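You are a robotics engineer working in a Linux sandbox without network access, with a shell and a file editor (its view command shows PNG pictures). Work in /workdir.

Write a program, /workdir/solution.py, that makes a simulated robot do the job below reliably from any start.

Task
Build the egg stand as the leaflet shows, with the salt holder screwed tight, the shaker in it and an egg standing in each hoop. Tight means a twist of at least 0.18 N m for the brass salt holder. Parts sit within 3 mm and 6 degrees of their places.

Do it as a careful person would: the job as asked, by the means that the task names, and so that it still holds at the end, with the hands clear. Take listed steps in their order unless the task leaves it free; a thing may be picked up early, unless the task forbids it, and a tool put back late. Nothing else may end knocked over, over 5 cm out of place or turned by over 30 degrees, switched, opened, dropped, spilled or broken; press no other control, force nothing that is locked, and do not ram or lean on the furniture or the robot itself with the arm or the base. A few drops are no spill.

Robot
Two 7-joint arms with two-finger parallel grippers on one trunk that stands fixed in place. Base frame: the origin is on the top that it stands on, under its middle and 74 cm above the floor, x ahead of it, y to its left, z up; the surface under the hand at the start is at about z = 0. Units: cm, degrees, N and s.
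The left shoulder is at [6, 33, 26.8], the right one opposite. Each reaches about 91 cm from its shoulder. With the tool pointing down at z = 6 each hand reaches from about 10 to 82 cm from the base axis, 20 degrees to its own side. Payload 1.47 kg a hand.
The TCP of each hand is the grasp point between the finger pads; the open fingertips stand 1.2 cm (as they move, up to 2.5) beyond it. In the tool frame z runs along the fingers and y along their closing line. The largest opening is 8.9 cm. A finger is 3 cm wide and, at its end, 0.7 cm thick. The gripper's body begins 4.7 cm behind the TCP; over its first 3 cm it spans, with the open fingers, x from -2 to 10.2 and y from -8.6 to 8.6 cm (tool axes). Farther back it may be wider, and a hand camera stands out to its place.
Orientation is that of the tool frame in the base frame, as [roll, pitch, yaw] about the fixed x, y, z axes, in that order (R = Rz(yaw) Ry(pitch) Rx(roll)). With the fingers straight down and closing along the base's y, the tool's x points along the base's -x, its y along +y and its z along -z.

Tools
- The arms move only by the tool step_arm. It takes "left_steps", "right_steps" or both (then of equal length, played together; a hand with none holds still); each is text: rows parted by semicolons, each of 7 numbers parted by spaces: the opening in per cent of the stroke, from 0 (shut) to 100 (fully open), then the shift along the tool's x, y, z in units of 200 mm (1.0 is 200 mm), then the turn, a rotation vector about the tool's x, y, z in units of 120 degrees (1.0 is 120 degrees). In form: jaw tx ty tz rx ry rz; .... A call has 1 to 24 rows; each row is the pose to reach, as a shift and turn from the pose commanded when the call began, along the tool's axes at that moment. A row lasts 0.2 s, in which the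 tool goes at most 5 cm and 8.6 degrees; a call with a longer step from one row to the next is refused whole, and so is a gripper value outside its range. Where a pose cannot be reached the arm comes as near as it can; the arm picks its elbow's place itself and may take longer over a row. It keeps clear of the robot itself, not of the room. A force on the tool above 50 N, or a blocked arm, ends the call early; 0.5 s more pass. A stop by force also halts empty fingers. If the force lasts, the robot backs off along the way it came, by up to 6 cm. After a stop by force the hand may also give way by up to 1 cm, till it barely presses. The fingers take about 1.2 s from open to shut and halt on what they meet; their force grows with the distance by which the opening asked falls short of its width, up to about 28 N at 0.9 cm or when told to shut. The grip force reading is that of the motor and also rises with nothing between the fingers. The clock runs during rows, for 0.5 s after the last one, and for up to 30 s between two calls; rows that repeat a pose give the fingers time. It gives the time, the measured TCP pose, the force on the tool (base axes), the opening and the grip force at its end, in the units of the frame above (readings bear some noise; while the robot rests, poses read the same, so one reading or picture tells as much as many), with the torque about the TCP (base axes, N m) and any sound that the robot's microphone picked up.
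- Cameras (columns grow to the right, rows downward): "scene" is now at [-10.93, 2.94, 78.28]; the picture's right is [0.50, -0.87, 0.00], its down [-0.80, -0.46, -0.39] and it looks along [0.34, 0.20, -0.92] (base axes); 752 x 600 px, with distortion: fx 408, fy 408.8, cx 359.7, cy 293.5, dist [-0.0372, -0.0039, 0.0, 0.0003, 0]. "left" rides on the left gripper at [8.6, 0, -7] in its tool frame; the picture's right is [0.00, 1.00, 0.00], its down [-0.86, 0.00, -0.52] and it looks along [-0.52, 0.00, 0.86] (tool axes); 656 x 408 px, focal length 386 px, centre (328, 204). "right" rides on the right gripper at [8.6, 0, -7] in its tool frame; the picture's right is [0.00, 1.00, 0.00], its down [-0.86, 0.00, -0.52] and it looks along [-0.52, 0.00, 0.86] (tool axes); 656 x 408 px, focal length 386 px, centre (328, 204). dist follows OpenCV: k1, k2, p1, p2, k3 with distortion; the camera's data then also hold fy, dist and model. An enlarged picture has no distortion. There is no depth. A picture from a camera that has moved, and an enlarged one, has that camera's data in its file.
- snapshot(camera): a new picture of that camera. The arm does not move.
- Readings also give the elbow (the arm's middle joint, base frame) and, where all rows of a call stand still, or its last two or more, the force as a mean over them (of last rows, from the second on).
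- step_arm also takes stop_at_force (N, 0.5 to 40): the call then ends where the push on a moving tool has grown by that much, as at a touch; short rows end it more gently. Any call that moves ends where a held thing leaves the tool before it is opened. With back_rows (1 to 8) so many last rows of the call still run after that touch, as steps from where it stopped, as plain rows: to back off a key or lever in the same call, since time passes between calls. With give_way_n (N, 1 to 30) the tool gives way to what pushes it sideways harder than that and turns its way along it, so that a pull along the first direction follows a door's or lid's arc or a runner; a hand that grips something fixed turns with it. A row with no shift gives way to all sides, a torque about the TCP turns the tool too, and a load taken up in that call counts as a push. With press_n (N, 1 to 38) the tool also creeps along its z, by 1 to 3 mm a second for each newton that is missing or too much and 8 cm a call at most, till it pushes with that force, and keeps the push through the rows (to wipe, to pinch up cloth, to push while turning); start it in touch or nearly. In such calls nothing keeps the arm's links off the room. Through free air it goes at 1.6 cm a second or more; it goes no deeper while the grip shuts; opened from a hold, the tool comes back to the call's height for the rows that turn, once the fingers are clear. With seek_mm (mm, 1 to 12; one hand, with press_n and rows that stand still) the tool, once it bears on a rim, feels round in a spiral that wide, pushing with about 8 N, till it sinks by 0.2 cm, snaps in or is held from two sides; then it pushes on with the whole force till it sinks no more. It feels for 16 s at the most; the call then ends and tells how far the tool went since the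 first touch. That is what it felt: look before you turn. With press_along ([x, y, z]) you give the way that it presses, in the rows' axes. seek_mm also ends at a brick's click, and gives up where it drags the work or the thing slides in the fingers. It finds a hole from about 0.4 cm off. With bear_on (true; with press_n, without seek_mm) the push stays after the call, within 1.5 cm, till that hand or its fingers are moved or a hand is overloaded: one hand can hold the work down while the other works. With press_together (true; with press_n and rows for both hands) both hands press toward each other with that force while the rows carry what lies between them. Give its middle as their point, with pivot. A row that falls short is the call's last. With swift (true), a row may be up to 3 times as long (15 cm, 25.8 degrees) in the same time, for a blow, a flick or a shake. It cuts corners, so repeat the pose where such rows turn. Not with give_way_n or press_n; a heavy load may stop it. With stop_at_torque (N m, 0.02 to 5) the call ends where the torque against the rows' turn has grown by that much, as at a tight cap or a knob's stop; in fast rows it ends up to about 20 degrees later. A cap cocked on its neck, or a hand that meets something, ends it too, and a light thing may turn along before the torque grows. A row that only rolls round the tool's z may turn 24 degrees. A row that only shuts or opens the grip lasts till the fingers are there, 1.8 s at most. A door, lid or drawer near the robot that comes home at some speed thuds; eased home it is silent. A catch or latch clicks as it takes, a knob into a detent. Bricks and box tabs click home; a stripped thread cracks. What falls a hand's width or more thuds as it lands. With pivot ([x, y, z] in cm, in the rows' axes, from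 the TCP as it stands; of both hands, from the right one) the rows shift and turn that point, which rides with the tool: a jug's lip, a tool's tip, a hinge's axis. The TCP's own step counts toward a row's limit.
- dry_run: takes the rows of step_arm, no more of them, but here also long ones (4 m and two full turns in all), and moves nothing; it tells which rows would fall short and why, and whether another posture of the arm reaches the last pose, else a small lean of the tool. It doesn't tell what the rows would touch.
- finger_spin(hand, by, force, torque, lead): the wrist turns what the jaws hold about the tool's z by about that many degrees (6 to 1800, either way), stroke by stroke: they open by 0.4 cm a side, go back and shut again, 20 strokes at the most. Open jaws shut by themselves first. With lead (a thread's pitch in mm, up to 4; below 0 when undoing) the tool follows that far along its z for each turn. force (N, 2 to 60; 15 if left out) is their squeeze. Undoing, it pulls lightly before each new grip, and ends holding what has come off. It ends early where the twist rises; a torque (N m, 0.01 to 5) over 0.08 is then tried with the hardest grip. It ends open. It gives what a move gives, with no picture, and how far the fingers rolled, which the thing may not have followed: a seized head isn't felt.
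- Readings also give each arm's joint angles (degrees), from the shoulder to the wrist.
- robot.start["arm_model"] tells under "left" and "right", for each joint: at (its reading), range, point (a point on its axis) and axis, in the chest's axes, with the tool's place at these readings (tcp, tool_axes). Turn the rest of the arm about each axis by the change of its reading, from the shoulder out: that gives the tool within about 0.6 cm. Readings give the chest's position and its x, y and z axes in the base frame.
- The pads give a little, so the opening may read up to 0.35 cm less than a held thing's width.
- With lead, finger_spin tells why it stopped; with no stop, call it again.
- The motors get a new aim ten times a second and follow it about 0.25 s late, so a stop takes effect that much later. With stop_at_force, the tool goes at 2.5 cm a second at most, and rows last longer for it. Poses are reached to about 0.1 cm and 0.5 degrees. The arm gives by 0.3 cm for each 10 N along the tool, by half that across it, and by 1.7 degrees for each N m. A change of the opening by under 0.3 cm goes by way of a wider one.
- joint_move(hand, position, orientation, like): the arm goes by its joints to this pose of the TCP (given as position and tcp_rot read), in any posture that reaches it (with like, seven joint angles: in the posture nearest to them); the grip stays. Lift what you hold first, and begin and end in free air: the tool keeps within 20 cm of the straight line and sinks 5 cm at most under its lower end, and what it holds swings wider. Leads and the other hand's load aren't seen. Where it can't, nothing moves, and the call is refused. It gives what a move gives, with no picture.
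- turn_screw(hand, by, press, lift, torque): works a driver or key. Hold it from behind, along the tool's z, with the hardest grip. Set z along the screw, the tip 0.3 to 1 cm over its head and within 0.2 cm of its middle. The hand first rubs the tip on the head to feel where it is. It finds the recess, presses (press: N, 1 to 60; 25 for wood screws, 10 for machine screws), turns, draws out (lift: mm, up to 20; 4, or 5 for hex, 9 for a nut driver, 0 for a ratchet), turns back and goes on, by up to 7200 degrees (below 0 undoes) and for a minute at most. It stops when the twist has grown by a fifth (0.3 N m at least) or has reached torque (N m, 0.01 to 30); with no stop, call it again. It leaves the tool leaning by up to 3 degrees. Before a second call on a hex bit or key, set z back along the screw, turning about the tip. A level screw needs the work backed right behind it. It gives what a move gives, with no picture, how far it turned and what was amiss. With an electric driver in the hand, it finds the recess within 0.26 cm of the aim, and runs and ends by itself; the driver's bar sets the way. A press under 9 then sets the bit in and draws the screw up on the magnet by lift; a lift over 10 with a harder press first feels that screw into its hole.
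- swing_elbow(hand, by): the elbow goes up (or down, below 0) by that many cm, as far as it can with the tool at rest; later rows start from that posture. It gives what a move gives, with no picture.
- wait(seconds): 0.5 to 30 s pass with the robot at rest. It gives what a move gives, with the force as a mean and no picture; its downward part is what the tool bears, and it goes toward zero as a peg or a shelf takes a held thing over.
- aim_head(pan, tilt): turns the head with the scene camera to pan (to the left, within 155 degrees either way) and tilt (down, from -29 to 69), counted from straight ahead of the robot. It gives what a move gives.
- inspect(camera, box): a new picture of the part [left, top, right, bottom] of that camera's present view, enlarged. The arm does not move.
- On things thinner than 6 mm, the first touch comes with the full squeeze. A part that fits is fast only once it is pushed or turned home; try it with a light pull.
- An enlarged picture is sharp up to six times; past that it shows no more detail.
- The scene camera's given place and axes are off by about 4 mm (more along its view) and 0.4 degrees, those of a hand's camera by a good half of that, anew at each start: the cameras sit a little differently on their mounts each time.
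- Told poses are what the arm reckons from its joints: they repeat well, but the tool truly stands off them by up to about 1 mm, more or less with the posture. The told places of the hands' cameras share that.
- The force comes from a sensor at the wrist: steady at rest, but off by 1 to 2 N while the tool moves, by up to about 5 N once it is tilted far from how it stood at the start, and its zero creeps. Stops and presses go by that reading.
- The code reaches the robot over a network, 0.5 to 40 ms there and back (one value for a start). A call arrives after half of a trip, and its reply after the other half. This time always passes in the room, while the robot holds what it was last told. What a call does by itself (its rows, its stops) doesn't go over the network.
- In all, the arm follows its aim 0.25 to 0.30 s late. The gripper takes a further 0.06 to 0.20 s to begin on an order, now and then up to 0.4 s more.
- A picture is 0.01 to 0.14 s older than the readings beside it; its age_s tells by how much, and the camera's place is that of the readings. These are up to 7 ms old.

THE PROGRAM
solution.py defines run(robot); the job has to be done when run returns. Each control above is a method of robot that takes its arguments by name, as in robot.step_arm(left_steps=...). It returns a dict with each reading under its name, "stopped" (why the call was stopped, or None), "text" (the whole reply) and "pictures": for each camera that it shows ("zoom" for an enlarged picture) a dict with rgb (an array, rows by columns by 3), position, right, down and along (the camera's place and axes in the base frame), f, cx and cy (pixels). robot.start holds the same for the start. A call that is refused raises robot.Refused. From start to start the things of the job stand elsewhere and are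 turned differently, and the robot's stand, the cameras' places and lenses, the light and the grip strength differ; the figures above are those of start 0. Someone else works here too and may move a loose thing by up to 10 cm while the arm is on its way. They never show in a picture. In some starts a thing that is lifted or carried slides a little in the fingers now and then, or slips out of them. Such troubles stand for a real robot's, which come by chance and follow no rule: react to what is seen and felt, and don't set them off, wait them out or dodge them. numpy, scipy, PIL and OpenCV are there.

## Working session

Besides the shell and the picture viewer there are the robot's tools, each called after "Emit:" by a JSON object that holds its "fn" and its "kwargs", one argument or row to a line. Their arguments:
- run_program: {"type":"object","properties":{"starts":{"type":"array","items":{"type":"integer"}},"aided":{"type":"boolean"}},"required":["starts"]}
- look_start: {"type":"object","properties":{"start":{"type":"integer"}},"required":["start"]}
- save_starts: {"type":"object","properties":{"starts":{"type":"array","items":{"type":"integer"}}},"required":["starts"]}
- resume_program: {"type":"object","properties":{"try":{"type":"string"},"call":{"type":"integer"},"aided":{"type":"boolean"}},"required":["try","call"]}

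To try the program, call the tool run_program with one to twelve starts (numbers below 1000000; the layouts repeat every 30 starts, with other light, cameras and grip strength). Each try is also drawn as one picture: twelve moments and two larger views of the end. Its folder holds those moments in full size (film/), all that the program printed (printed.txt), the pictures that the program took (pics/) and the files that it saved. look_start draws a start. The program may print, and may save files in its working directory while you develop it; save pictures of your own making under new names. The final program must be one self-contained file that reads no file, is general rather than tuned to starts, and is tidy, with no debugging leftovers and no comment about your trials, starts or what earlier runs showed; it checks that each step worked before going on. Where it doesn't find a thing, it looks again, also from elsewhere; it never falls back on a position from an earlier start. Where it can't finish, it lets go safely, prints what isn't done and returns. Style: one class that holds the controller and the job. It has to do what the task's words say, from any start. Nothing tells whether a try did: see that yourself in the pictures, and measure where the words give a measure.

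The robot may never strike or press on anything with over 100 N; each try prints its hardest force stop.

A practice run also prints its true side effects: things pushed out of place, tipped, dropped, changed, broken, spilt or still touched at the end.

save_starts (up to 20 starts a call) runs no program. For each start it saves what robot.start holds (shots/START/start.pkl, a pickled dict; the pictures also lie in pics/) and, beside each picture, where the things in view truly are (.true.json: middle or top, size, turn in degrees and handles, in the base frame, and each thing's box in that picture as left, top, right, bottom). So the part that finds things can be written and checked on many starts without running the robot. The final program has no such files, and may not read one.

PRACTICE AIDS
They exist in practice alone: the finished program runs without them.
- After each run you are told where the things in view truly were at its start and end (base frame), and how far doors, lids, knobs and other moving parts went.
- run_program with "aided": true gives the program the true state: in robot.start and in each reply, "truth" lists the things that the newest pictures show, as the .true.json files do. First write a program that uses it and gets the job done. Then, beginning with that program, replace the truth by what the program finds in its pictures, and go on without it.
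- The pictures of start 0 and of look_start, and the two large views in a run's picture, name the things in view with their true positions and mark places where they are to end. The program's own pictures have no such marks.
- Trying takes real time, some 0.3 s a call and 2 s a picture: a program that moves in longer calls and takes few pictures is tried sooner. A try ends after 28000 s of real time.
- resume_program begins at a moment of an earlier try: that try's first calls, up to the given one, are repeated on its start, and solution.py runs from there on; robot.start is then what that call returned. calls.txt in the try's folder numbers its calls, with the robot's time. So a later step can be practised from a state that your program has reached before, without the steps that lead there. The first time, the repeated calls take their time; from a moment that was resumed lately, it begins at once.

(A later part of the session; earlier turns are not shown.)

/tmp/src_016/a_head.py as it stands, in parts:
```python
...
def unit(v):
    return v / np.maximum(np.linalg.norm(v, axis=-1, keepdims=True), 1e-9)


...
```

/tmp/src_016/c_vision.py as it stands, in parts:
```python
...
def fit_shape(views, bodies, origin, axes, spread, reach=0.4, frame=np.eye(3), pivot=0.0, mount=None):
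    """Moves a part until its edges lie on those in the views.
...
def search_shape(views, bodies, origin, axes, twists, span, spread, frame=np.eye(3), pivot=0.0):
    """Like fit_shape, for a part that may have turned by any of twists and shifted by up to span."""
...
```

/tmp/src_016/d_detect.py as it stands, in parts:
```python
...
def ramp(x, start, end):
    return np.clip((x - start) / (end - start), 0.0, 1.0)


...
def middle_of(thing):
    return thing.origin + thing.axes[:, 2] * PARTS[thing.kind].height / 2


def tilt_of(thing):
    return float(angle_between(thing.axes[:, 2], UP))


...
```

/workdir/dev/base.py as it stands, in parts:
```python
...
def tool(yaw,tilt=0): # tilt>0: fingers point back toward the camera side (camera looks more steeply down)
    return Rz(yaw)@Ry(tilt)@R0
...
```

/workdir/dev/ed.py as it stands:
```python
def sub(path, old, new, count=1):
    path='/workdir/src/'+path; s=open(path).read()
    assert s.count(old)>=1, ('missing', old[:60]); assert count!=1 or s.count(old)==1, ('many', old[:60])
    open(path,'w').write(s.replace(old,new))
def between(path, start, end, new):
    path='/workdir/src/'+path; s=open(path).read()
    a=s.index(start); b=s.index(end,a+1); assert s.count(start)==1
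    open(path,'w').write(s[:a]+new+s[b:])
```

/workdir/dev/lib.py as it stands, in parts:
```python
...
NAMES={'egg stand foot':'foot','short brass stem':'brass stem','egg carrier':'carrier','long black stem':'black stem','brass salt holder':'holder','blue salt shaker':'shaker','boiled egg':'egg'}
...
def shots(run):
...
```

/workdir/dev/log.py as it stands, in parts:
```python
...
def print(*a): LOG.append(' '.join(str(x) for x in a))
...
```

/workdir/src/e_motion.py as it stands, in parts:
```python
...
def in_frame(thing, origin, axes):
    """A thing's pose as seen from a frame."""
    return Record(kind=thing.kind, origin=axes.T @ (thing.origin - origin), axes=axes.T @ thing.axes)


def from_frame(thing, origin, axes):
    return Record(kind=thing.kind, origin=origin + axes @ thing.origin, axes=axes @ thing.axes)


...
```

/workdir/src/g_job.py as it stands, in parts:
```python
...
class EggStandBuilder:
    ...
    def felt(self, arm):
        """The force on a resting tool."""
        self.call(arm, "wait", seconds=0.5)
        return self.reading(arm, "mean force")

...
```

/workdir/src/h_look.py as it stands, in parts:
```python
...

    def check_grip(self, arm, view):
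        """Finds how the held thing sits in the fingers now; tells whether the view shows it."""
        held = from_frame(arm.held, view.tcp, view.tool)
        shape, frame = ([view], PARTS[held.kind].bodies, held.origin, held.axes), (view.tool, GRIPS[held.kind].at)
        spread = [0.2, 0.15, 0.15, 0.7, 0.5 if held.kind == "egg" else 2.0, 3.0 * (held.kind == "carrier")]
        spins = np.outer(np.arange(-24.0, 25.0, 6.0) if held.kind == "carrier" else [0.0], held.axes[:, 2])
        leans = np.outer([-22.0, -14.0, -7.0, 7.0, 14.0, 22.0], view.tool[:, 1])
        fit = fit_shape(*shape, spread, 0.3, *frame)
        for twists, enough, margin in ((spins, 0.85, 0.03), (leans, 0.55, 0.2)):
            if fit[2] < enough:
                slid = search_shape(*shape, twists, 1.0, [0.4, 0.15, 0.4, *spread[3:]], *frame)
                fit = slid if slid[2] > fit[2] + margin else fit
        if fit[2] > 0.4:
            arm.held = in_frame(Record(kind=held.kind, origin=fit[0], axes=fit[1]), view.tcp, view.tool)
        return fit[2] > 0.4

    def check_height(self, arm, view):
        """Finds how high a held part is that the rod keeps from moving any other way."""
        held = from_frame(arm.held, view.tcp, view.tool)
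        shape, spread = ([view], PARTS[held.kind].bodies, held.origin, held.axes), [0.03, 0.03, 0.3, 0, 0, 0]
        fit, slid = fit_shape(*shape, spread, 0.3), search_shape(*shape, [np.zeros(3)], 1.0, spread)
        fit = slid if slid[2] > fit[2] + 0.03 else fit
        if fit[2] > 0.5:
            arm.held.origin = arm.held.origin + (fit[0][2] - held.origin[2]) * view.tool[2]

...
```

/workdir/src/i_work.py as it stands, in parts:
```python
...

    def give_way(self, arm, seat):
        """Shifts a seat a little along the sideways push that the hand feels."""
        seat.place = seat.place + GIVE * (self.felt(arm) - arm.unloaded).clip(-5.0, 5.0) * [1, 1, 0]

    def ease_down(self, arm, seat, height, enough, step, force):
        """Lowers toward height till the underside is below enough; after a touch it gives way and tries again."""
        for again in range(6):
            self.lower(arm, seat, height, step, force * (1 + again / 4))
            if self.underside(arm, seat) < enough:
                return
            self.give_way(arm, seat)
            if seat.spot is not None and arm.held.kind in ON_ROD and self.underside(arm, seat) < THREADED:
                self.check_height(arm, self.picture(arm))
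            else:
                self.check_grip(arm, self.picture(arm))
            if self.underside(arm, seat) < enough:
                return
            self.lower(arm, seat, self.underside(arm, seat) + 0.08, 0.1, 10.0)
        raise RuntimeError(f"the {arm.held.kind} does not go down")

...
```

```bash
cd /workdir && cat > dev/t13.py <<'EOF'
# egg roll in hand
exec(open('/workdir/dev/lib.py').read())
runs=[os.path.basename(d) for a in sys.argv[1:] for d in sorted(glob.glob(f'/workdir/runs/{a}*'))]
stat=[]
for run in runs:
  for v in shots(run):
    if v.d.by not in('put','come_over','set_down','ease_down') or v.d.held is None or v.d.held.kind!='egg': continue
    held=from_frame(v.d.held,v.tcp,v.tool); k=held.kind
    t=min([t for t in v.d.truth if NAMES.get(t['name'])==k],key=lambda t:np.linalg.norm(middle_of(held)-t['centre']))
    bodies,at=PARTS[k].bodies,GRIPS[k].at
    f=fit_shape([v],bodies,held.origin,held.axes,[0.2,0.15,0.15,0.7,0.5,0],0.3,v.tool,at)
    g=search_shape([v],bodies,held.origin,held.axes,[p*v.tool[:,0] for p in (-16,-8,0,8,16)],1.0,[0.4,0.15,0.4,5,0.5,0],v.tool,at)
    F=[Record(kind=k,origin=x[0],axes=x[1]) for x in (f,g)]
    roll=np.degrees(np.arcsin((v.tool.T@g[1][:,2])[1]))
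    stat.append([f[2],g[2]-f[2],roll,t['tilt']-tilt_of(F[0]),t['tilt']-tilt_of(F[1])])
    if f[2]<0.78 or g[2]>f[2]+0.05 or abs(roll)>5 or abs(tilt_of(F[0])-t['tilt'])>3:
        print(run[-8:],v.d.n,v.d.by,'true',t['tilt'],'prior',round(tilt_of(held)),f'roll {roll:.1f}',*[f'| {x[2]:.2f} t{tilt_of(y):.1f} e{np.round(v.tool.T@(middle_of(y)-t["centre"]),1)}' for x,y in zip((f,g),F)])
a=np.array(stat); print(len(a)); print(np.percentile(a,[0,2,10,50,90,98,100],axis=0).round(2))
EOF
time python3 dev/t13.py 016 017 2>&1 | tail -60
```

```text
6_start4 278 put true 1 prior 0 roll 2.9 | 0.31 t0.1 e[ 0.4  0.1 -0. ] | 1.00 t3.0 e[-0.1  0.2  0.1]
6_start4 308 come_over true 1 prior 0 roll 2.1 | 0.24 t0.1 e[-0.3 -0.  -0.2] | 0.82 t2.0 e[-0.  -0.   0.2]
6_start4 336 put true 1 prior 0 roll -7.1 | 0.93 t0.2 e[ 0.1  0.  -0. ] | 0.94 t0.5 e[ 0.1  0.  -0. ]
6_start4 339 come_over true 1 prior 0 roll -7.3 | 0.89 t0.2 e[ 0.  0. -0.] | 0.91 t0.7 e[ 0.  0. -0.]
6_start4 369 set_down true 2 prior 0 roll -6.6 | 0.88 t0.1 e[-0.1  0.   0. ] | 0.94 t6.6 e[-0.1  0.   0. ]
6_start6 328 put true 0 prior 0 roll -5.2 | 0.90 t0.3 e[0.1 0.  0.2] | 0.93 t5.5 e[0.1 0.  0.2]
6_start8 386 set_down true 1 prior 0 roll -9.9 | 0.83 t0.2 e[ 0.1 -0.1  0. ] | 0.85 t9.8 e[ 0.  -0.1  0.1]
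6_start8 389 come_over true 1 prior 0 roll -9.9 | 0.90 t0.2 e[ 0.1 -0.2  0. ] | 0.91 t9.8 e[ 0.1 -0.2  0. ]
6_start9 347 put true 2 prior 0 roll 9.8 | 0.94 t0.1 e[ 0.1 -0.1  0. ] | 0.96 t9.6 e[ 0.  -0.1  0. ]
6_start9 350 come_over true 2 prior 0 roll 9.8 | 1.00 t0.0 e[ 0.  -0.1 -0. ] | 0.99 t9.7 e[ 0.  -0.1 -0. ]
6_start9 417 come_over true 3 prior 0 roll 0.3 | 0.84 t0.4 e[ 0.1  0.1 -0. ] | 0.90 t0.4 e[ 0.2  0.1 -0. ]
6_start9 461 ease_down true 0 prior 0 roll 0.8 | 0.77 t0.2 e[-0. -0.  0.] | 0.80 t0.8 e[ 0. -0.  0.]
6_start9 465 ease_down true 2 prior 0 roll -0.2 | 0.76 t0.4 e[-0. -0.  0.] | 0.77 t0.4 e[-0. -0.  0.]
_start17 249 come_over true 0 prior 0 roll 1.0 | 0.88 t0.3 e[-0.   0.1  0.1] | 0.95 t1.2 e[-0.   0.1  0.1]
_start17 344 come_over true 2 prior 0 roll 2.7 | 0.87 t0.3 e[-0.   0.   0.1] | 0.93 t2.6 e[-0.   0.   0.1]
_start19 277 put true 1 prior 0 roll 7.8 | 0.99 t0.1 e[-0.2  0.1  0.1] | 0.87 t7.8 e[ 0.   0.2 -0.2]
_start26 370 put true 16 prior 0 roll -15.2 | 0.58 t0.2 e[ 0.   0.  -0.1] | 0.91 t15.2 e[-0.  -0.1  0. ]
_start26 373 come_over true 16 prior 0 roll -14.9 | 0.65 t0.3 e[ 0.   0.1 -0.1] | 0.97 t14.9 e[-0.1 -0.1  0.1]
_start26 378 ease_down true 15 prior 0 roll -14.8 | 0.66 t0.1 e[ 0.2  0.  -0.3] | 0.94 t14.4 e[-0.  -0.1  0.1]
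_start26 382 ease_down true 15 prior 0 roll -3.5 | 0.71 t0.2 e[ 0.2  0.  -0.5] | 0.73 t3.0 e[ 0.2 -0.  -0.4]
_start26 386 ease_down true 15 prior 0 roll -2.1 | 0.73 t0.2 e[ 0.2  0.1 -0.5] | 0.72 t1.5 e[ 0.2  0.1 -0.4]
_start26 390 ease_down true 15 prior 0 roll -1.1 | 0.65 t0.3 e[ 0.3 -0.  -0.5] | 0.68 t0.6 e[ 0.3 -0.  -0.5]
_start26 394 ease_down true 15 prior 1 roll -2.6 | 0.69 t0.6 e[ 0.3  0.  -0.5] | 0.73 t2.3 e[ 0.3  0.  -0.5]
_start26 398 ease_down true 15 prior 0 roll 4.0 | 0.68 t0.2 e[ 0.3  0.  -0.4] | 0.72 t4.9 e[ 0.4  0.1 -0.6]
_start26 403 put true 15 prior 0 roll -11.4 | 0.61 t0.2 e[ 0.3  0.2 -0.5] | 0.75 t10.8 e[ 0.1  0.  -0.2]
_start26 406 come_over true 15 prior 0 roll -4.1 | 0.70 t0.4 e[ 0.5  0.1 -0.7] | 0.65 t3.5 e[ 0.5  0.1 -0.7]
_start26 411 ease_down true 15 prior 0 roll 0.8 | 0.73 t0.2 e[ 0.5  0.1 -0.8] | 0.70 t1.9 e[ 0.6  0.1 -0.9]
_start26 415 ease_down true 14 prior 0 roll -7.7 | 0.74 t0.3 e[ 0.5  0.1 -0.8] | 0.68 t6.4 e[ 0.4  0.  -0.6]
_start26 419 ease_down true 15 prior 0 roll 1.5 | 0.72 t0.3 e[ 0.6  0.1 -0.9] | 0.72 t2.6 e[ 0.7  0.2 -1.1]
_start26 423 ease_down true 14 prior 0 roll -4.3 | 0.71 t0.3 e[ 0.6  0.1 -0.8] | 0.71 t3.1 e[ 0.6  0.1 -0.7]
_start26 427 ease_down true 14 prior 0 roll 2.2 | 0.73 t0.1 e[ 0.6  0.1 -0.9] | 0.74 t3.8 e[ 0.8  0.2 -1.1]
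_start26 431 ease_down true 14 prior 0 roll 1.0 | 0.73 t0.1 e[ 0.7  0.1 -0.9] | 0.74 t2.7 e[ 0.7  0.1 -1. ]
_start26 436 put true 14 prior 0 roll 2.4 | 0.70 t0.3 e[ 0.5  0.1 -0.9] | 0.76 t4.0 e[ 0.6  0.1 -1.1]
_start26 439 come_over true 14 prior 0 roll 10.1 | 0.66 t0.3 e[ 0.4  0.1 -0.8] | 0.77 t11.6 e[ 0.6  0.2 -1.2]
_start26 444 set_down true 14 prior 0 roll 9.6 | 0.63 t0.1 e[ 0.5  0.1 -0.8] | 0.71 t11.4 e[ 0.7  0.2 -1.2]
_start26 447 come_over true 14 prior 0 roll 12.4 | 0.56 t0.1 e[ 0.4  0.1 -0.8] | 0.61 t14.2 e[ 0.6  0.3 -1. ]
_start26 452 ease_down true 14 prior 0 roll 10.3 | 0.57 t0.1 e[ 0.4  0.1 -0.7] | 0.61 t12.0 e[ 0.5  0.2 -0.8]
_start26 456 ease_down true 14 prior 0 roll -2.8 | 0.60 t0.1 e[ 0.3  0.1 -0.6] | 0.65 t1.1 e[ 0.3  0.  -0.5]
_start26 460 ease_down true 14 prior 0 roll -3.8 | 0.60 t0.1 e[ 0.3  0.  -0.6] | 0.64 t2.0 e[ 0.3  0.  -0.6]
_start26 464 ease_down true 14 prior 0 roll 4.6 | 0.60 t0.1 e[ 0.3  0.  -0.6] | 0.66 t6.3 e[ 0.3  0.1 -0.6]
_start26 468 ease_down true 13 prior 0 roll 9.1 | 0.60 t0.4 e[ 0.3  0.  -0.6] | 0.68 t11.3 e[ 0.5  0.1 -0.8]
_start26 472 ease_down true 14 prior 0 roll -2.2 | 0.63 t0.1 e[ 0.3 -0.  -0.6] | 0.64 t0.4 e[ 0.3 -0.  -0.6]
_start26 477 set_down true 14 prior 0 roll 8.4 | 0.66 t0.1 e[ 0.3  0.1 -0.5] | 0.66 t10.2 e[ 0.5  0.2 -0.9]
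_start26 480 come_over true 14 prior 0 roll -3.2 | 0.56 t0.2 e[ 0.3 -0.  -0.5] | 0.66 t1.4 e[ 0.2 -0.  -0.4]
_start27 247 put true 3 prior 0 roll -2.5 | 0.82 t0.3 e[ 0.1 -0.1 -0. ] | 0.97 t2.6 e[ 0.1 -0.1 -0. ]
_start27 250 come_over true 3 prior 0 roll -3.1 | 0.82 t0.6 e[ 0.1 -0.1  0. ] | 0.97 t3.2 e[ 0.1 -0.   0. ]
_start28 342 put true 2 prior 0 roll -2.3 | 0.65 t0.1 e[ 0.  -0.1  0. ] | 0.90 t2.3 e[-0.1 -0.   0.1]
_start28 345 come_over true 2 prior 0 roll -1.6 | 0.71 t0.1 e[-0.   0.   0.1] | 0.81 t1.7 e[-0.1 -0.   0.2]
_start29 290 put true 4 prior 0 roll 3.5 | 0.86 t0.4 e[0.  0.2 0.1] | 0.92 t3.6 e[-0.   0.1  0.1]
_start29 293 come_over true 4 prior 0 roll 3.8 | 0.87 t0.5 e[-0.   0.1  0. ] | 0.92 t3.8 e[-0.   0.1  0. ]
_start71 190 put true 1 prior 0 roll 0.1 | 0.38 t0.2 e[ 0.4  0.  -0.2] | 0.85 t0.3 e[-0.2 -0.   0.1]
_start71 275 put true 0 prior 0 roll -0.3 | 0.21 t0.1 e[-0.2  0.1 -0.3] | 0.95 t0.3 e[-0.  0. -0.]
400
[[  0.21  -0.12 -15.19  -0.49  -8.83]
 [  0.57  -0.03  -7.06  -0.28  -4.63]
 [  0.76  -0.01  -2.69  -0.23  -1.33]
 [  0.93   0.01  -0.12   0.72  -0.2 ]
 [  0.98   0.05   3.08   2.84   1.5 ]
 [  1.     0.28   7.85  14.66  12.02]
 [  1.     0.74  12.45  15.83  14.37]]
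real	2m37.360s
user	2m34.269s
sys	0m5.278s
```

```bash
cd /workdir && cat src/e_motion.py
```

```text
# ---------------------------------------------------------------- the arms

FULL_OPENING = 8.89
SIDE = {"left": 1.0, "right": -1.0}
WRIST_BACK = 24.7


def arm_chain(model, chest):
    axes = unit(np.array(model["axis"], float))
    low, high = np.array(model["range"], float).T
    return Record(at=np.array(model["at"], float), low=low, high=high, points=np.array(model["point"]) + chest,
                  axes=axes, cross=np.array([np.cross(np.eye(3), a) for a in axes]),
                  tcp=np.array(model["tcp"]) + chest,
                  tool=Rotation.from_matrix(np.array(model["tool_axes"]).T).as_matrix())


def forward(chain, postures):
    """TCP, tool axes, joint points and joint axes for each row of joint angles."""
    change = np.radians(np.atleast_2d(postures) - chain.at)[..., None, None]
    rot, shift = np.tile(np.eye(3), (len(change), 1, 1)), np.zeros((len(change), 3))
    points, axes = [], []
    for j, k in enumerate(chain.cross):
        points.append(rot @ chain.points[j] + shift)
        axes.append(rot @ chain.axes[j])
        rot = rot @ (np.eye(3) + np.sin(change[:, j]) * k + (1 - np.cos(change[:, j])) * (k @ k))
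        shift = points[-1] - rot @ chain.points[j]
    return rot @ chain.tcp + shift, rot @ chain.tool, np.stack(points, 1), np.stack(axes, 1)


def inverse(chain, tcp, tool, seeds, rounds=30):
    """Joint angles for each pose, the third joint kept as in its seed; and whether they reach it."""
    q, free = np.array(np.atleast_2d(seeds), float), [0, 1, 3, 4, 5, 6]
    for _ in range(rounds):
        place, axes, points, hinges = forward(chain, q)
        twist = Rotation.from_matrix(tool @ axes.transpose(0, 2, 1)).as_rotvec()
        miss = np.concatenate([tcp - place, 20 * twist], 1)
        slope = np.concatenate([np.cross(hinges, place[:, None] - points), 20 * hinges], 2)[:, free]
        step = np.linalg.solve(slope @ slope.transpose(0, 2, 1) + 2 * np.eye(6), slope @ miss[..., None])[..., 0]
        q[:, free] += np.degrees(step * np.minimum(1, 0.4 / np.abs(step).max(1).clip(1e-9))[:, None])
    return q, np.linalg.norm(miss, axis=1) < 0.1


def postures_for(chain, tcp, tool, swivel):
    """Elbow-up postures for these poses, with the upper arm rolled by swivel."""
    wrist = tcp - WRIST_BACK * tool[:, :, 2]
    out = bearing(wrist - chain.points[0])
    seeds = np.tile([0.0, 0.0, 0.0, 110.0, 0.0, 70.0, 0.0], (len(tcp), 1))
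    sense = np.sign(chain.axes[0, 2])
    seeds[:, 0], seeds[:, 2] = sense * out - swivel, swivel
    seeds[:, 6] = -sense * wrap(bearing(tool[:, :, 1]) + 90 - out)
    q, reached = inverse(chain, tcp, tool, seeds)
    q[:, [0, 4, 6]] = wrap(q[:, [0, 4, 6]])
    return q, reached


def shifted_postures(chain, posture, shifts):
    """Postures with the tool shifted (outward from the shoulder, sideways, up), and whether each can be used."""
    tcp, tool, _, _ = forward(chain, posture)
    places = tcp + shifts @ turn(bearing(tcp[0] - chain.points[0]) * UP).T
    postures, reached = inverse(chain, places, tool.repeat(len(places), 0), np.tile(posture, (len(places), 1)))
    handy = (places[:, 0] > -12.0) & (places[:, 0] < 62.0) & (places[:, 2] < 62.0) & (tool[0, 2, 2] < -0.3)
    return postures, reached & handy & (joint_room(chain, postures) > 2.0)


def joint_room(chain, postures):
    return np.minimum(postures - chain.low, chain.high - postures).min(-1)


# Balls (x, y, z, radius in the tool frame) that cover the gripper's body, its camera and the box opposite.
BODY_BALLS = np.array(
    [(x, y, -6.2, 1.6) for x in (-0.7, 1.2) for y in (-3.8, -1.3, 1.3, 3.8)]
    + [(0.2, y, -9.3, 3.1) for y in (-2.4, 0.0, 2.4)] + [(0.0, y, -12.8, 3.9) for y in (-1.3, 1.3)]
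    + [(0.0, 0.0, -17.5, 4.6), (0.0, 0.0, -22.5, 5.0), (0.0, -4.8, -15.5, 1.5)]
    + [(9.1, 0.0, -8.0, 2.0), (7.0, 0.0, -9.8, 1.1), (5.2, 0.0, -11.0, 1.1)]
    + [(-4.6, y, z, 1.75) for y in (-1.1, 1.1) for z in (-9.3, -11.2)])


def hand_balls(width):
    """Balls that cover the whole hand at this opening."""
    tip, gap = fingertip(width), width / 2
    balls = []
    for side in (1, -1):
        balls += [(x, side * (gap + 0.35), tip - z, 0.37) for x in (-1.25, 0, 1.25) for z in (0.37, 1.2, 2.3, 3.5)]
        balls += [(x, side * (gap + 0.75), tip - z, 0.68) for x in (-0.3, 0.3) for z in (1.55, 2.6)]
        balls += [(x, side * (gap + 1.0), tip - 4.5, 1.1) for x in (-0.6, 0.6)]
        balls += [(0, side * (gap + 2.6), tip - 6.0, 1.1), (0, side * (gap + 3.6), tip - 7.4, 1.4)]
    return np.concatenate([balls, BODY_BALLS])


def placed(balls, tcp, tool):
    """Balls given in the tool frame, for each of many tool poses."""
    centres = tcp[:, None] + balls[:, :3] @ tool.transpose(0, 2, 1)
    return np.concatenate([centres, np.broadcast_to(balls[:, 3:], centres.shape[:2] + (1,))], -1)


def link_balls(points):
    """Balls that cover an arm from the shoulder (the first) to the wrist (the last)."""
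    shoulder, upper, elbow, wrist = (points[:, j] for j in (1, 2, 3, 5))
    chain = [(shoulder, 9.5), (0.6 * shoulder + 0.4 * upper, 7.0), (0.3 * shoulder + 0.7 * upper, 6.5), (elbow, 9.5)]
    chain += [(elbow + t * (wrist - elbow), 7.5) for t in (0.25, 0.5, 0.75)] + [(wrist, 7.0)]
    return np.stack([np.concatenate([p, np.full((len(p), 1), r)], 1) for p, r in chain], 1)


def gap_between(a, b):
    """Least distance between two sets of balls, for each pose."""
    apart = np.linalg.norm(a[:, :, None, :3] - b[:, None, :, :3], axis=-1)
    return (apart - a[:, :, None, 3] - b[:, None, :, 3]).min((1, 2))


# ---------------------------------------------------------------- what stands in the way

def column(place, radius, top, bottom=-5.0, rounding=0.0):
    return (place[0], place[1], radius, bottom, top, rounding)


def robot_columns():
    """The two arms' bases, and the mast that carries the scene camera."""
    mast = [column((0.0, 0.0), 5.0, 4.8), column((0.0, 0.0), 4.6, 7.5), column((0.0, 0.0), 3.6, 12.0),
            column((5.0, 0.0), 3.2, 12.0, 9.0), column((6.8, 1.3), 1.7, 12.0, 9.0), column((6.8, -1.3), 1.7, 12.0, 9.0),
            column((-7.5, 0.0), 4.5, 14.0, 8.5)]
    mast += [column((1.0 - 0.155 * z, 0.0), 3.2, z + 8, z) for z in range(12, 70, 8)]
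    bases = [column(place + [x, 0, 0], radius, top) for place in SHOULDERS
             for x, radius, top in ((0, 6.4, 1.5), (0, 5.2, 22.0), (-7, 3.8, 8.0))]
    return mast + bases


def thing_columns(thing):
    part, z = PARTS[thing.kind], thing.origin[2]
    if thing.kind == "foot":
        return [column(thing.origin, radius, z + top) for radius, top in ((6.75, 1.0), (5.2, 1.6), (3.2, 2.2), (0.4, ROD_TOP))]
    if thing.kind == "carrier":
        hoops = thing.origin + HOOP_PLACES @ thing.axes.T
        return [column(thing.origin, 1.3, z + part.height)] + [column(p, HOOP_OUTER, p[2] + HOOP_HEIGHT) for p in hoops]
    if thing.kind == "egg":
        return [column(p, r, p[2] + r, rounding=r) for *p, r in thing_balls(thing)]
    if tilt_of(thing) < 10.0:
        return [column(thing.origin, part.radius, z + part.height)]
    return [column(p, r, p[2] + r, rounding=r / 2) for *p, r in thing_balls(thing)]


def thing_balls(thing):
    """Balls that about cover a part."""
    part = PARTS[thing.kind]
    if thing.kind == "carrier":
        balls = [(*place, HOOP_OUTER) for place in HOOP_PLACES] + [(0, 0, 0.9, 1.6)]
    elif thing.kind == "egg":
        balls = [(0, 0, 2.3, 2.25), (0, 0, 3.85, 1.85)]
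    else:
        balls = [(0, 0, t * part.height, 1.1 * part.radius) for t in (0.2, 0.5, 0.8)]
    return placed(np.array(balls, float), thing.origin[None], thing.axes[None])[0]


def column_gap(balls, columns):
    """Least distance from the balls of each pose to upright, rounded cylinders."""
    least = np.full(len(balls), 99.0)
    low, high = (balls[..., :3] - balls[..., 3:]).min((0, 1)) - 4, (balls[..., :3] + balls[..., 3:]).max((0, 1)) + 4
    for x, y, radius, bottom, top, rounding in columns:
        if top < low[2] or not (low[0] - radius < x < high[0] + radius and low[1] - radius < y < high[1] + radius):
            continue
        out = np.hypot(balls[..., 0] - x, balls[..., 1] - y) - radius + rounding
        over = np.maximum(balls[..., 2] - top, bottom - balls[..., 2]) + rounding
        gap = np.hypot(out.clip(0), over.clip(0)) + np.minimum(np.maximum(out, over), 0) - rounding
        least = np.minimum(least, (gap - balls[..., 3]).min(1))
    return least


def leaflet_gap(balls, leaflet):
    """Least distance from the balls of each pose to the leaflet, a wedge behind its lower front edge."""
    back, side, z = np.moveaxis((balls[..., :3] - leaflet.origin) @ leaflet.axes, -1, 0)
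    face = (z * LEAFLET_LEAN - back * LEAFLET_HEIGHT) / math.hypot(LEAFLET_LEAN, LEAFLET_HEIGHT)
    section = np.maximum(np.maximum(face, -back), np.maximum(z - LEAFLET_HEIGHT, back - LEAFLET_DEPTH))
    beside = np.abs(side) - LEAFLET_WIDTH / 2
    gap = np.hypot(section.clip(0), beside.clip(0)) + np.minimum(np.maximum(section, beside), 0)
    return (gap - balls[..., 3]).min(1)


# ---------------------------------------------------------------- grips

# at: the grip's height on the part; width: the part's there; clear: how far the fingers stay above its
# underside; squeeze: by how much the opening asked falls short of the width.
GRIPS = {
    "brass stem": Record(at=2.2, width=2.4, clear=0.6, squeeze=0.8),
    "carrier": Record(at=1.4, width=2.6, clear=0.75, squeeze=1.0),
    "black stem": Record(at=3.0, width=2.4, clear=0.6, squeeze=0.8),
    "holder": Record(at=2.5, width=4.1, clear=1.3, squeeze=0.8),
    "shaker": Record(at=3.6, width=3.2, clear=2.4, squeeze=0.6),
    "egg": Record(at=2.65, width=4.4, clear=1.3, squeeze=0.45),
}
OVERLAP, PAD_HALF, RELEASE = 1.0, 1.6, 0.7


def grip_frames(thing):
    """The tool frames in which the fingers can close on a thing."""
    axis = thing.axes[:, 2]
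    yaws, tilts = bearing(axis) + np.arange(0.0, 360.0, 15.0), (-30.0, -15.0, 0.0, 15.0, 30.0, 45.0, 60.0)
    if thing.kind == "carrier":
        yaws, tilts = bearing(thing.axes[:, 0]) + np.arange(30.0, 360.0, 60.0), (-8.0, 0.0, 8.0)
    tools = tool_axes(*(a.ravel() for a in np.meshgrid(yaws, tilts)))
    return tools[np.abs(tools[:, :, 1] @ axis) < (0.4 if thing.kind == "egg" else 0.15)]


def grip_places(thing, tools):
    """The TCP for each tool frame that grips a thing."""
    grip, axis = GRIPS[thing.kind], thing.axes[:, 2]
    ends = thing.origin + grip.at * axis + OVERLAP * tools[:, :, 2]
    for way, least in ((axis, axis @ thing.origin + grip.clear), (UP, 0.25)):
        lowest = ends @ way - PAD_HALF * np.abs(tools[:, :, 0] @ way)
        ends = ends + (least - lowest).clip(0)[:, None] * way
    return ends - fingertip(grip.width) * tools[:, :, 2]


def approach_paths(tcps, tools, rise=6.5):
    """Ways in to grips: along the fingers, and the last bit straight down."""
    near, back = tcps + 1.5 * UP, tools[:, :, 2] * (rise / np.minimum(tools[:, 2:, 2], -0.7))
    return np.stack([near + back, near + back * 2 / 3, near + back / 3, near, tcps], 1)


def in_frame(thing, origin, axes):
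    """A thing's pose as seen from a frame."""
    return Record(kind=thing.kind, origin=axes.T @ (thing.origin - origin), axes=axes.T @ thing.axes)


def from_frame(thing, origin, axes):
    return Record(kind=thing.kind, origin=origin + axes @ thing.origin, axes=axes @ thing.axes)


def aimed_shift(tcps, tools, target):
    """The level shift, of 5 cm at most, that brings a target to the middle of the hand camera's view."""
    eyes, along = tcps + tools @ CAMERA_PLACE, tools @ CAMERA_AXES[:, 2]
    shift = target - eyes - along * (target[2] - eyes[:, 2:]) / np.minimum(along[:, 2:], -0.1)
    return unit(shift * [1, 1, 0]) * np.minimum(flat_distance(shift, np.zeros(3)), 5.0)[:, None]


def upright_frames(held, yaw):
    """The tool frames that hold a gripped thing upright."""
    level = tool_axes(yaw)
    tool = shortest_turn(level @ held.axes[:, 2], UP) @ level
    return turn(np.arange(0.0, 360.0, 15.0)[:, None] * UP) @ tool


def steepness(held):
    """The angle between a gripped thing's axis and the way back along the fingers."""
    return float(angle_between(held.axes[:, 2], -UP))


def can_stand(held):
    """Whether a gripped thing can be stood on the table with the hand clear of it."""
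    return steepness(held) < 65.0


def bearing_frame(held, seat):
    """The frame on which a gripped thing will rest on a seat: its own, or on the table perhaps one on its side."""
    if seat.spot is not None or can_stand(held):
        return held
    up = unit(np.cross(held.axes[:, 2], np.cross(held.axes[:, 2], UP + [1e-3, 0.0, 0.0])))
    return Record(kind=held.kind, origin=middle_of(held) - PARTS[held.kind].radius * up, axes=shortest_turn(UP, up))


def on_rod(thing, stand):
    return flat_distance(thing.origin, stand.origin) < 0.8 and 1.5 < thing.origin[2] < ROD_TOP


def grip_suits(held):
    """Whether a part can go on the stand in this grip; the holder must lie along the axis that the wrist turns."""
    if held.kind == "holder":
        return steepness(held) < 3.5 and flat_distance(held.origin, np.zeros(3)) < 0.3
    return steepness(held) < 100.0
```

```bash
cd /workdir && cat > /tmp/e1.py <<'EOF'
exec(open('dev/ed.py').read())
between('i_work.py','    def give_way(self','    def ease_down(self','''    def give_way(self, arm, seat, nudge=0.0):
        """Shifts a seat along the sideways push that the hand feels: as far as the arm is bent, and a nudge more."""
        push = (self.felt(arm) - arm.unloaded) * [1, 1, 0]
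        force = np.linalg.norm(push)
        seat.place = seat.place + unit(push) * (GIVE * min(force, 5.0) + nudge * ramp(force, 0.2, 0.6))

''')
sub('i_work.py','''            self.give_way(arm, seat)
            if seat.spot is not None and arm.held.kind in ON_ROD''','''            self.give_way(arm, seat, 0.04 if arm.held.kind in ON_ROD else 0.08)
            if seat.spot is not None and arm.held.kind in ON_ROD''')
between('h_look.py','    def check_grip(self','    def check_height(self','''    def check_grip(self, arm, view):
        """Finds how the held thing sits in the fingers now; tells whether the view shows it."""
        held = from_frame(arm.held, view.tcp, view.tool)
        shape, frame = ([view], PARTS[held.kind].bodies, held.origin, held.axes), (view.tool, GRIPS[held.kind].at)
        pitch, spin = 0.5 if held.kind == "egg" else 2.0, 3.0 * (held.kind == "carrier")
        spins = np.outer(np.arange(-24.0, 25.0, 6.0) if spin else [0.0], held.axes[:, 2])
        pitches = np.outer([-22.0, -14.0, -7.0, 7.0, 14.0, 22.0], view.tool[:, 1])
        rolls = np.outer([-16.0, -8.0, 0.0, 8.0, 16.0], view.tool[:, 0])
        searches = [(spins, 0.7, 0.85, 0.03), (pitches, 0.7, 0.55, 0.2)] + [(rolls, 5.0, 0.8, 0.2)] * (held.kind == "egg")
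        fit = fit_shape(*shape, [0.2, 0.15, 0.15, 0.7, pitch, spin], 0.3, *frame)
        for twists, roll, enough, margin in searches:
            if fit[2] < enough:
                slid = search_shape(*shape, twists, 1.0, [0.4, 0.15, 0.4, roll, pitch, spin], *frame)
                fit = slid if slid[2] > fit[2] + margin else fit
        if fit[2] > 0.4:
            arm.held = in_frame(Record(kind=held.kind, origin=fit[0], axes=fit[1]), view.tcp, view.tool)
        return fit[2] > 0.4

''')
EOF
python3 /tmp/e1.py && cat src/d_detect.py
```

```text
# ---------------------------------------------------------------- finding things

LEAFLET_WIDTH, LEAFLET_DEPTH, LEAFLET_HEIGHT, LEAFLET_LEAN = 42.0, 19.3, 26.5, 14.1
SHOULDERS = np.array([[6.0, 33.0, 0.0], [6.0, -33.0, 0.0]])
MAP_CELL = 0.25
MAP = np.stack(np.meshgrid(np.arange(-14, 76, MAP_CELL), np.arange(-75, 90, MAP_CELL), [0.0], indexing="ij"), -1)[:, :, 0]
COLOUR_OF = {"egg": "shell", "brass stem": "brass", "holder": "brass", "black stem": "dark", "shaker": "steel",
             "foot": "steel", "carrier": "steel"}


def ramp(x, start, end):
    return np.clip((x - start) / (end - start), 0.0, 1.0)


def disc(outer, inner=-1.0):
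    """An averaging kernel on the map: a disc or a ring."""
    steps = np.arange(-int(outer / MAP_CELL), int(outer / MAP_CELL) + 1) * MAP_CELL
    radius = np.hypot(*np.meshgrid(steps, steps))
    kernel = ((radius <= outer) & (radius > inner)).astype(np.float32)
    return kernel / kernel.sum()


def chroma(view):
    """Per pixel: log red over green, log green over blue, log green."""
    level = np.log(cv2.GaussianBlur(view.rgb.astype(np.float32), (0, 0), 1.0) + 4)
    return np.stack([level[..., 0] - level[..., 1], level[..., 1] - level[..., 2], level[..., 1]], -1)


def table_colour(views):
    """The wood's chroma as one camera sees it."""
    points = MAP[::6, ::6].reshape(-1, 3)
    points = points[(points[:, 0] > 0) & (points[:, 0] < 50)]
    seen = np.concatenate([sample(chroma(v), project(v, points[in_sight(v, points)])) for v in views])
    return np.median(seen[seen[:, 1] > np.median(seen[:, 1]) - 0.15], 0)


def paint(view, wood):
    """Adds to a view how much each pixel looks like each material."""
    red, yellow, level = np.moveaxis(chroma(view) - wood.astype(np.float32), -1, 0)
    hue = cv2.GaussianBlur(red - 0.55 * yellow, (0, 0), 1.0)
    plain = (np.abs(hue) < 0.045) & (np.abs(yellow) < 0.18)
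    if plain.mean() > 0.2:
        hue -= np.median(hue[plain])
    table = ramp(np.abs(hue), 0.06, 0.03) * ramp(yellow, -0.22, -0.13) * ramp(yellow, 0.28, 0.16)
    window = (int(7.4 * view.f / view.eye[2]),) * 2
    weight, weighted = (cv2.blur(m, window) for m in (table + 1e-3, table * level))
    light = level - weighted / weight
    view.colours = {
        "table": table * ramp(light, -0.9, -0.6),
        "shell": ramp(hue, 0.025, 0.06) * ramp(hue, 0.3, 0.2) * ramp(yellow, -0.25, -0.15) * ramp(light, -1.2, -0.8),
        "brass": ramp(yellow, 0.14, 0.28) * ramp(hue, 0.06, 0.0) * ramp(red - 0.1 * yellow, -0.05, 0.02),
        "steel": ramp(yellow, -0.11, -0.22) * ramp(hue, 0.16, 0.1),
        "dark": ramp(light, -0.25, -0.6) * ramp(yellow, 0.35, 0.15) * ramp(hue, 0.15, 0.09)}


def leaflet_corners(leaflet):
    section = [(0, 0), (LEAFLET_DEPTH, 0), (LEAFLET_LEAN, LEAFLET_HEIGHT)]
    corners = [(back, side * LEAFLET_WIDTH / 2, z) for back, z in section for side in (1, -1)]
    return leaflet.origin + np.array(corners) @ leaflet.axes.T


def seen_map(view, colour, z, leaflet=None):
    """One material's share over the map at height z, and where the view shows that map."""
    points = MAP + z * UP
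    coarse = in_sight(view, points[::2, ::2]).astype(np.uint8)
    valid = cv2.resize(coarse, MAP.shape[1::-1], interpolation=cv2.INTER_NEAREST) > 0
    pixels = project(view, points)
    if leaflet is not None:
        corners = leaflet_corners(leaflet)
        if np.all((corners - view.eye) @ view.axes[:, 2] > 1.0):
            cover = np.zeros(view.size[::-1], np.float32)
            cv2.fillConvexPoly(cover, cv2.convexHull(project(view, corners).astype(np.int32)), 1.0)
            valid &= sample(cover, pixels) < 0.5
        back, side, _ = np.moveaxis((points - leaflet.origin) @ leaflet.axes, -1, 0)
        valid &= (back < 0) | (np.abs(side) > LEAFLET_WIDTH / 2)
    return sample(view.colours[colour], pixels) * valid, valid


def peaks(score, least, apart, most):
    """The highest places of a score over the map, as (score, place)."""
    top = (score >= ndimage.maximum_filter(score, int(2 * apart / MAP_CELL) + 1)) & (score > least)
    found = []
    for value, place in sorted(zip(score[top], MAP[top]), key=lambda item: -item[0]):
        if len(found) < most and all(flat_distance(place, other) > apart for _, other in found):
            found.append((float(value), place))
    return found


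def on_robot(places):
    near_arm = flat_distance(places[..., None, :], SHOULDERS).min(-1) < 6.5
    return near_arm | (flat_distance(places, np.zeros(3)) < 5.2)


def pooled_map(views, colour, z, leaflet=None):
    shares, valid = (np.array(a) for a in zip(*(seen_map(view, colour, z, leaflet) for view in views)))
    return (shares.sum(0) / valid.sum(0).clip(1)).astype(np.float32), valid.any(0)


def bare_table(views):
    """Where any view shows the table's wood, and where any view looks at all."""
    shares, valid = (np.array(a) for a in zip(*(seen_map(view, "table", 0.0) for view in views)))
    return shares.max(0), valid.any(0)


def find_leaflet(views, near):
    """The leaflet nearest to a place, found by its lower front edge and two ends."""
    bare, seen = bare_table(views)
    signed = ((0.5 - bare) * seen).astype(np.float32)
    steps = np.arange(-100, 101) * MAP_CELL
    grid = np.stack(np.meshgrid(steps, steps, [0.0], indexing="ij"), -1)[:, :, 0]
    best = (0.0, None)
    for yaw in np.arange(-20.0, 21.0, 2.0):
        back, side, _ = np.moveaxis(grid @ turn(yaw * UP), -1, 0)
        inside = (back > 0) & (back < 3) & (np.abs(side) < LEAFLET_WIDTH / 2)
        around = (back > -2) & (back < 3) & (np.abs(side) < LEAFLET_WIDTH / 2 + 2) & ~inside
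        score = cv2.filter2D(signed, -1, (inside / inside.sum() - around / around.sum()).astype(np.float32))
        for value, place in peaks(score * (flat_distance(MAP, near) < 42), 0.5, 10.0, 1):
            if value > best[0]:
                best = (value, Record(origin=place, axes=turn(yaw * UP)))
    return best[1]


def candidates(views, kind, leaflet):
    """Places on the table where the colours suggest a part of this kind, each with a yaw."""
    part, colour = PARTS[kind], COLOUR_OF[kind]
    if kind == "foot":
        share, _ = pooled_map(views, colour, 0.5, leaflet)
        score = cv2.filter2D(share, -1, disc(6.4)) - cv2.filter2D(share, -1, disc(8.2, 7.1))
        return [(place, 0.0) for _, place in peaks(score * ~on_robot(MAP), 0.35, 6.0, 3)]
    if kind == "carrier":
        share, _ = pooled_map(views, colour, HOOP_HEIGHT, leaflet)
        hoop = cv2.filter2D(share, -1, disc(HOOP_OUTER, HOOP_INNER)) - cv2.filter2D(share, -1, disc(1.3))
        yaws = np.arange(0.0, 60.0, 3.0)
        scores = np.array([np.mean([np.roll(hoop, -np.round(p[:2] / MAP_CELL).astype(int), (0, 1))
                                    for p in HOOP_PLACES @ turn(yaw * UP).T], 0) for yaw in yaws])
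        return [(place, yaws[scores[(slice(None), *map_cell(place))].argmax()])
                for _, place in peaks(scores.max(0), 0.15, 6.0, 2)]
    found = []
    for view in views:
        share, valid = seen_map(view, colour, part.height / 2, leaflet)
        score = (cv2.filter2D(share, -1, disc(0.9 * part.radius))
                 - cv2.filter2D(share, -1, disc(2 * part.radius + 0.8, 1.4 * part.radius + 0.4)))
        found += peaks(score * valid * ~on_robot(MAP), 0.3, part.radius, 8 if kind == "egg" else 4)
    places = []
    for _, place in sorted(found, key=lambda item: -item[0]):
        if all(flat_distance(place, other) > 0.8 * part.radius for other in places):
            places.append(place)
    return [(place, 0.0) for place in places[:20 if kind == "egg" else 8]]


def map_cell(places):
    cells = np.round((places[..., :2] - MAP[0, 0, :2]) / MAP_CELL).astype(int)
    return tuple(np.moveaxis(cells.clip(0, np.array(MAP.shape[:2]) - 1), -1, 0))


def middle_of(thing):
    return thing.origin + thing.axes[:, 2] * PARTS[thing.kind].height / 2


def tilt_of(thing):
    return float(angle_between(thing.axes[:, 2], UP))


def outline(thing, eye, count=32):
    """Points all round a thing's outline as seen from eye, and the outward direction at each."""
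    r, h = PARTS[thing.kind].bodies[0].profile.T
    ways = heading(np.arange(25) * 15.0 + 7.0) @ shortest_turn(UP, middle_of(thing) - eye).T
    local = ways @ thing.axes
    corner = np.argmax(np.outer(flat_distance(local, np.zeros(3)), r) + np.outer(local[:, 2], h), 1)
    points = thing.origin + (unit(local * [1, 1, 0]) * r[corner, None] + UP * h[corner, None]) @ thing.axes.T
    gone = np.append(0.0, np.cumsum(np.linalg.norm(np.diff(points + 0.4 * ways, axis=0), axis=1)))
    even = np.linspace(0.0, gone[-1], count, endpoint=False)
    return (np.stack([np.interp(even, gone, column) for column in a.T], 1) for a in (points, ways))


def probes(view, thing):
    """Pixels inside a thing's outline and pixels just outside it; None if it is mostly out of sight."""
    if thing.kind == "carrier":
        ring, tops = heading(np.arange(12) * 30.0), HOOP_PLACES[:, None] + HOOP_HEIGHT * UP
        inner, outer = (thing.origin + (tops + radius * ring).reshape(-1, 3) @ thing.axes.T
                        for radius in ((HOOP_INNER + HOOP_OUTER) / 2, HOOP_INNER - 0.6))
    else:
        points, ways = outline(thing, view.eye)
        inner, outer = np.concatenate([points - 0.35 * ways, (points[::2] + points.mean(0)) / 2]), points + 0.45 * ways
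    shown = [in_sight(view, points) for points in (inner, outer)]
    if shown[0].mean() < (0.2 if len(view.blocked_by) else 0.5) or shown[1].mean() < 0.2:
        return None
    return project(view, inner[shown[0]]), project(view, outer[shown[1]])


def likeness(views, thing, shifts=np.zeros((1, 3)), apart=True):
    """How well the colours bear a thing out (0 to 1), for each shift of it; apart, they must end at its outline."""
    scores = []
    for view in views:
        pixels, share = probes(view, thing), view.colours[COLOUR_OF[thing.kind]]
        if pixels is not None:
            moves = (project(view, middle_of(thing) + shifts) - project(view, middle_of(thing)))[:, None]
            inside, around = (sample(share, p + moves).mean(1) for p in pixels)
            scores.append(inside - apart * around)
    return np.mean(scores, 0).clip(0) if scores else np.zeros(len(shifts))


def moved(thing, shift=np.zeros(3), twist=np.zeros(3)):
    """A thing turned about its middle by a rotation vector, and shifted."""
    middle, rotation = middle_of(thing), turn(twist)
    return Record(**{**vars(thing), "origin": middle + shift + rotation @ (thing.origin - middle), "axes": rotation @ thing.axes})


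def flipped(thing):
    return moved(thing, twist=180.0 * thing.axes[:, 0])


def resting_poses(kind, place, yaw):
    """The ways a part can rest with its middle over a place: standing first, then lying or upside down."""
    part = PARTS[kind]
    poses = [(turn(yaw * UP), part.height / 2)]
    if kind not in ("foot", "carrier"):
        lean = {"egg": 93.0}.get(kind, 90.0)
        ways = np.arange(0.0, 180.0 if "stem" in kind else 360.0, 30.0)
        poses += [(turn(way * UP) @ turn([0.0, lean, 0.0]), part.radius) for way in ways]
    if kind == "holder":
        poses.append((turn([180.0, 0.0, 0.0]), part.height / 2))
    return [Record(kind=kind, origin=np.array([*place[:2], z]) - axes[:, 2] * part.height / 2, axes=axes)
            for axes, z in poses]


def settle(views, thing, reach, free=False):
    """Fits a resting thing to the views and scores it; it keeps its height and lean unless free."""
    part = PARTS[thing.kind]
    spin = 10.0 if thing.kind == "carrier" or 5.0 < tilt_of(thing) < 175.0 else 0.0
    spread = [1.0, 1.0, 0.5, 20.0, 20.0, 20.0] if free else [1.0, 1.0, 0.08, 0.0, 0.0, spin]
    origin, axes, support = fit_shape(views, part.bodies, thing.origin, thing.axes, spread, reach,
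                                      pivot=part.height / 2)
    seen = Record(kind=thing.kind, origin=origin, axes=axes, support=support, studied=False)
    seen.score = math.sqrt(support) * float(likeness(views, seen)[0])
    return seen


def locate(views, poses, span=1.5):
    """The best fit among some poses of a part, each slid over the table by up to span; None if none shows."""
    steps = np.linspace(-span, span, 13)
    shifts = np.stack(np.meshgrid(steps, steps, [0.0]), -1).reshape(-1, 3)
    scores = np.array([likeness(views, pose, shifts) for pose in poses])
    scores[0] += 0.05
    order = [i for i in np.argsort(-scores.max(1))[:3] if scores[i].max() > max(0.3, scores.max() - 0.15)]
    fits = {i: settle(views, moved(poses[i], shifts[scores[i].argmax()]), 0.2 + span / 6) for i in order}
    return fits[max(fits, key=lambda i: fits[i].score + 0.05 * (i == 0))] if fits else None


def examine(views, thing):
    """The pose of a thing that may lean any way, from close views."""
    leans = [turn(way * UP) @ turn([0.0, lean, 0.0]) for lean in (35.0, 65.0, 90.0, 120.0, 150.0) for way in range(0, 360, 45)]
    middle, half = middle_of(thing), PARTS[thing.kind].height / 2
    poses = [thing] + [Record(kind=thing.kind, origin=middle - half * axes[:, 2], axes=axes) for axes in [np.eye(3)] + leans]
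    shifts = np.stack(np.meshgrid(*[np.linspace(-1.2, 1.2, 7)] * 3), -1).reshape(-1, 3)
    scores = np.array([likeness(views, pose, shifts) for pose in poses])
    starts = [thing] + [moved(poses[i], shifts[scores[i].argmax()]) for i in np.argsort(-scores.max(1))[:3]]
    best = max((settle(views, pose, 0.6, free=True) for pose in starts), key=lambda fit: fit.score)
    if thing.kind != "carrier":
        both = [settle(views, pose, 0.3, free=True) for pose in (best, flipped(best))]
        best = max(both, key=lambda fit: sum(settle([view], fit, 0.15, free=True).score for view in views))
    return flipped(best) if "stem" in thing.kind and tilt_of(best) > 90.0 else best


def blank_out(view, things):
    """Takes some things' pixels out of a view's colours."""
    for thing in things:
        points, ways = outline(thing, view.eye)
        if np.all((points - view.eye) @ view.axes[:, 2] > 1.0):
            for share in view.colours.values():
                cv2.fillConvexPoly(share, project(view, points + 0.3 * ways).astype(np.int32), 0.0)


def recognise(views, kind, place, yaw):
    """The best resting pose of this kind of part near a place; None if the views deny it."""
    poses, showing, denials = resting_poses(kind, place, yaw), [], 0
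    for view in views:
        pixels = probes(view, poses[0])
        if pixels is not None:
            share, table = (sample(view.colours[colour], pixels[0]).mean() for colour in (COLOUR_OF[kind], "table"))
            showing += [(share, view)] * bool(share > 0.25)
            denials += table > 0.85 and share < 0.1
    if denials >= len(showing):
        return None
    return locate([view for _, view in sorted(showing, key=lambda item: -item[0])[:3]], poses)


def overlap(a, b):
    """Whether two sightings claim the same room."""
    room = sum(min(PARTS[thing.kind].radius, 2.2) for thing in (a, b))
    return flat_distance(middle_of(a), middle_of(b)) < 0.8 * room


def find_things(views, kinds, leaflet):
    """All likely parts of these kinds in painted views, the surest first. Those far from the leaflet count less."""
    found = [recognise(views, kind, place, yaw) for kind in kinds for place, yaw in candidates(views, kind, leaflet)]
    found, things = [thing for thing in found if thing is not None], []
    for thing in found if leaflet is not None else ():
        thing.score *= ramp(abs((middle_of(thing) - leaflet.origin) @ leaflet.axes[:, 1]), 62.0, 48.0)
    for thing in sorted(found, key=lambda thing: -thing.score):
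        if thing.score > 0.25 and not any(overlap(thing, other) for other in things):
            things.append(thing)
    return things
```

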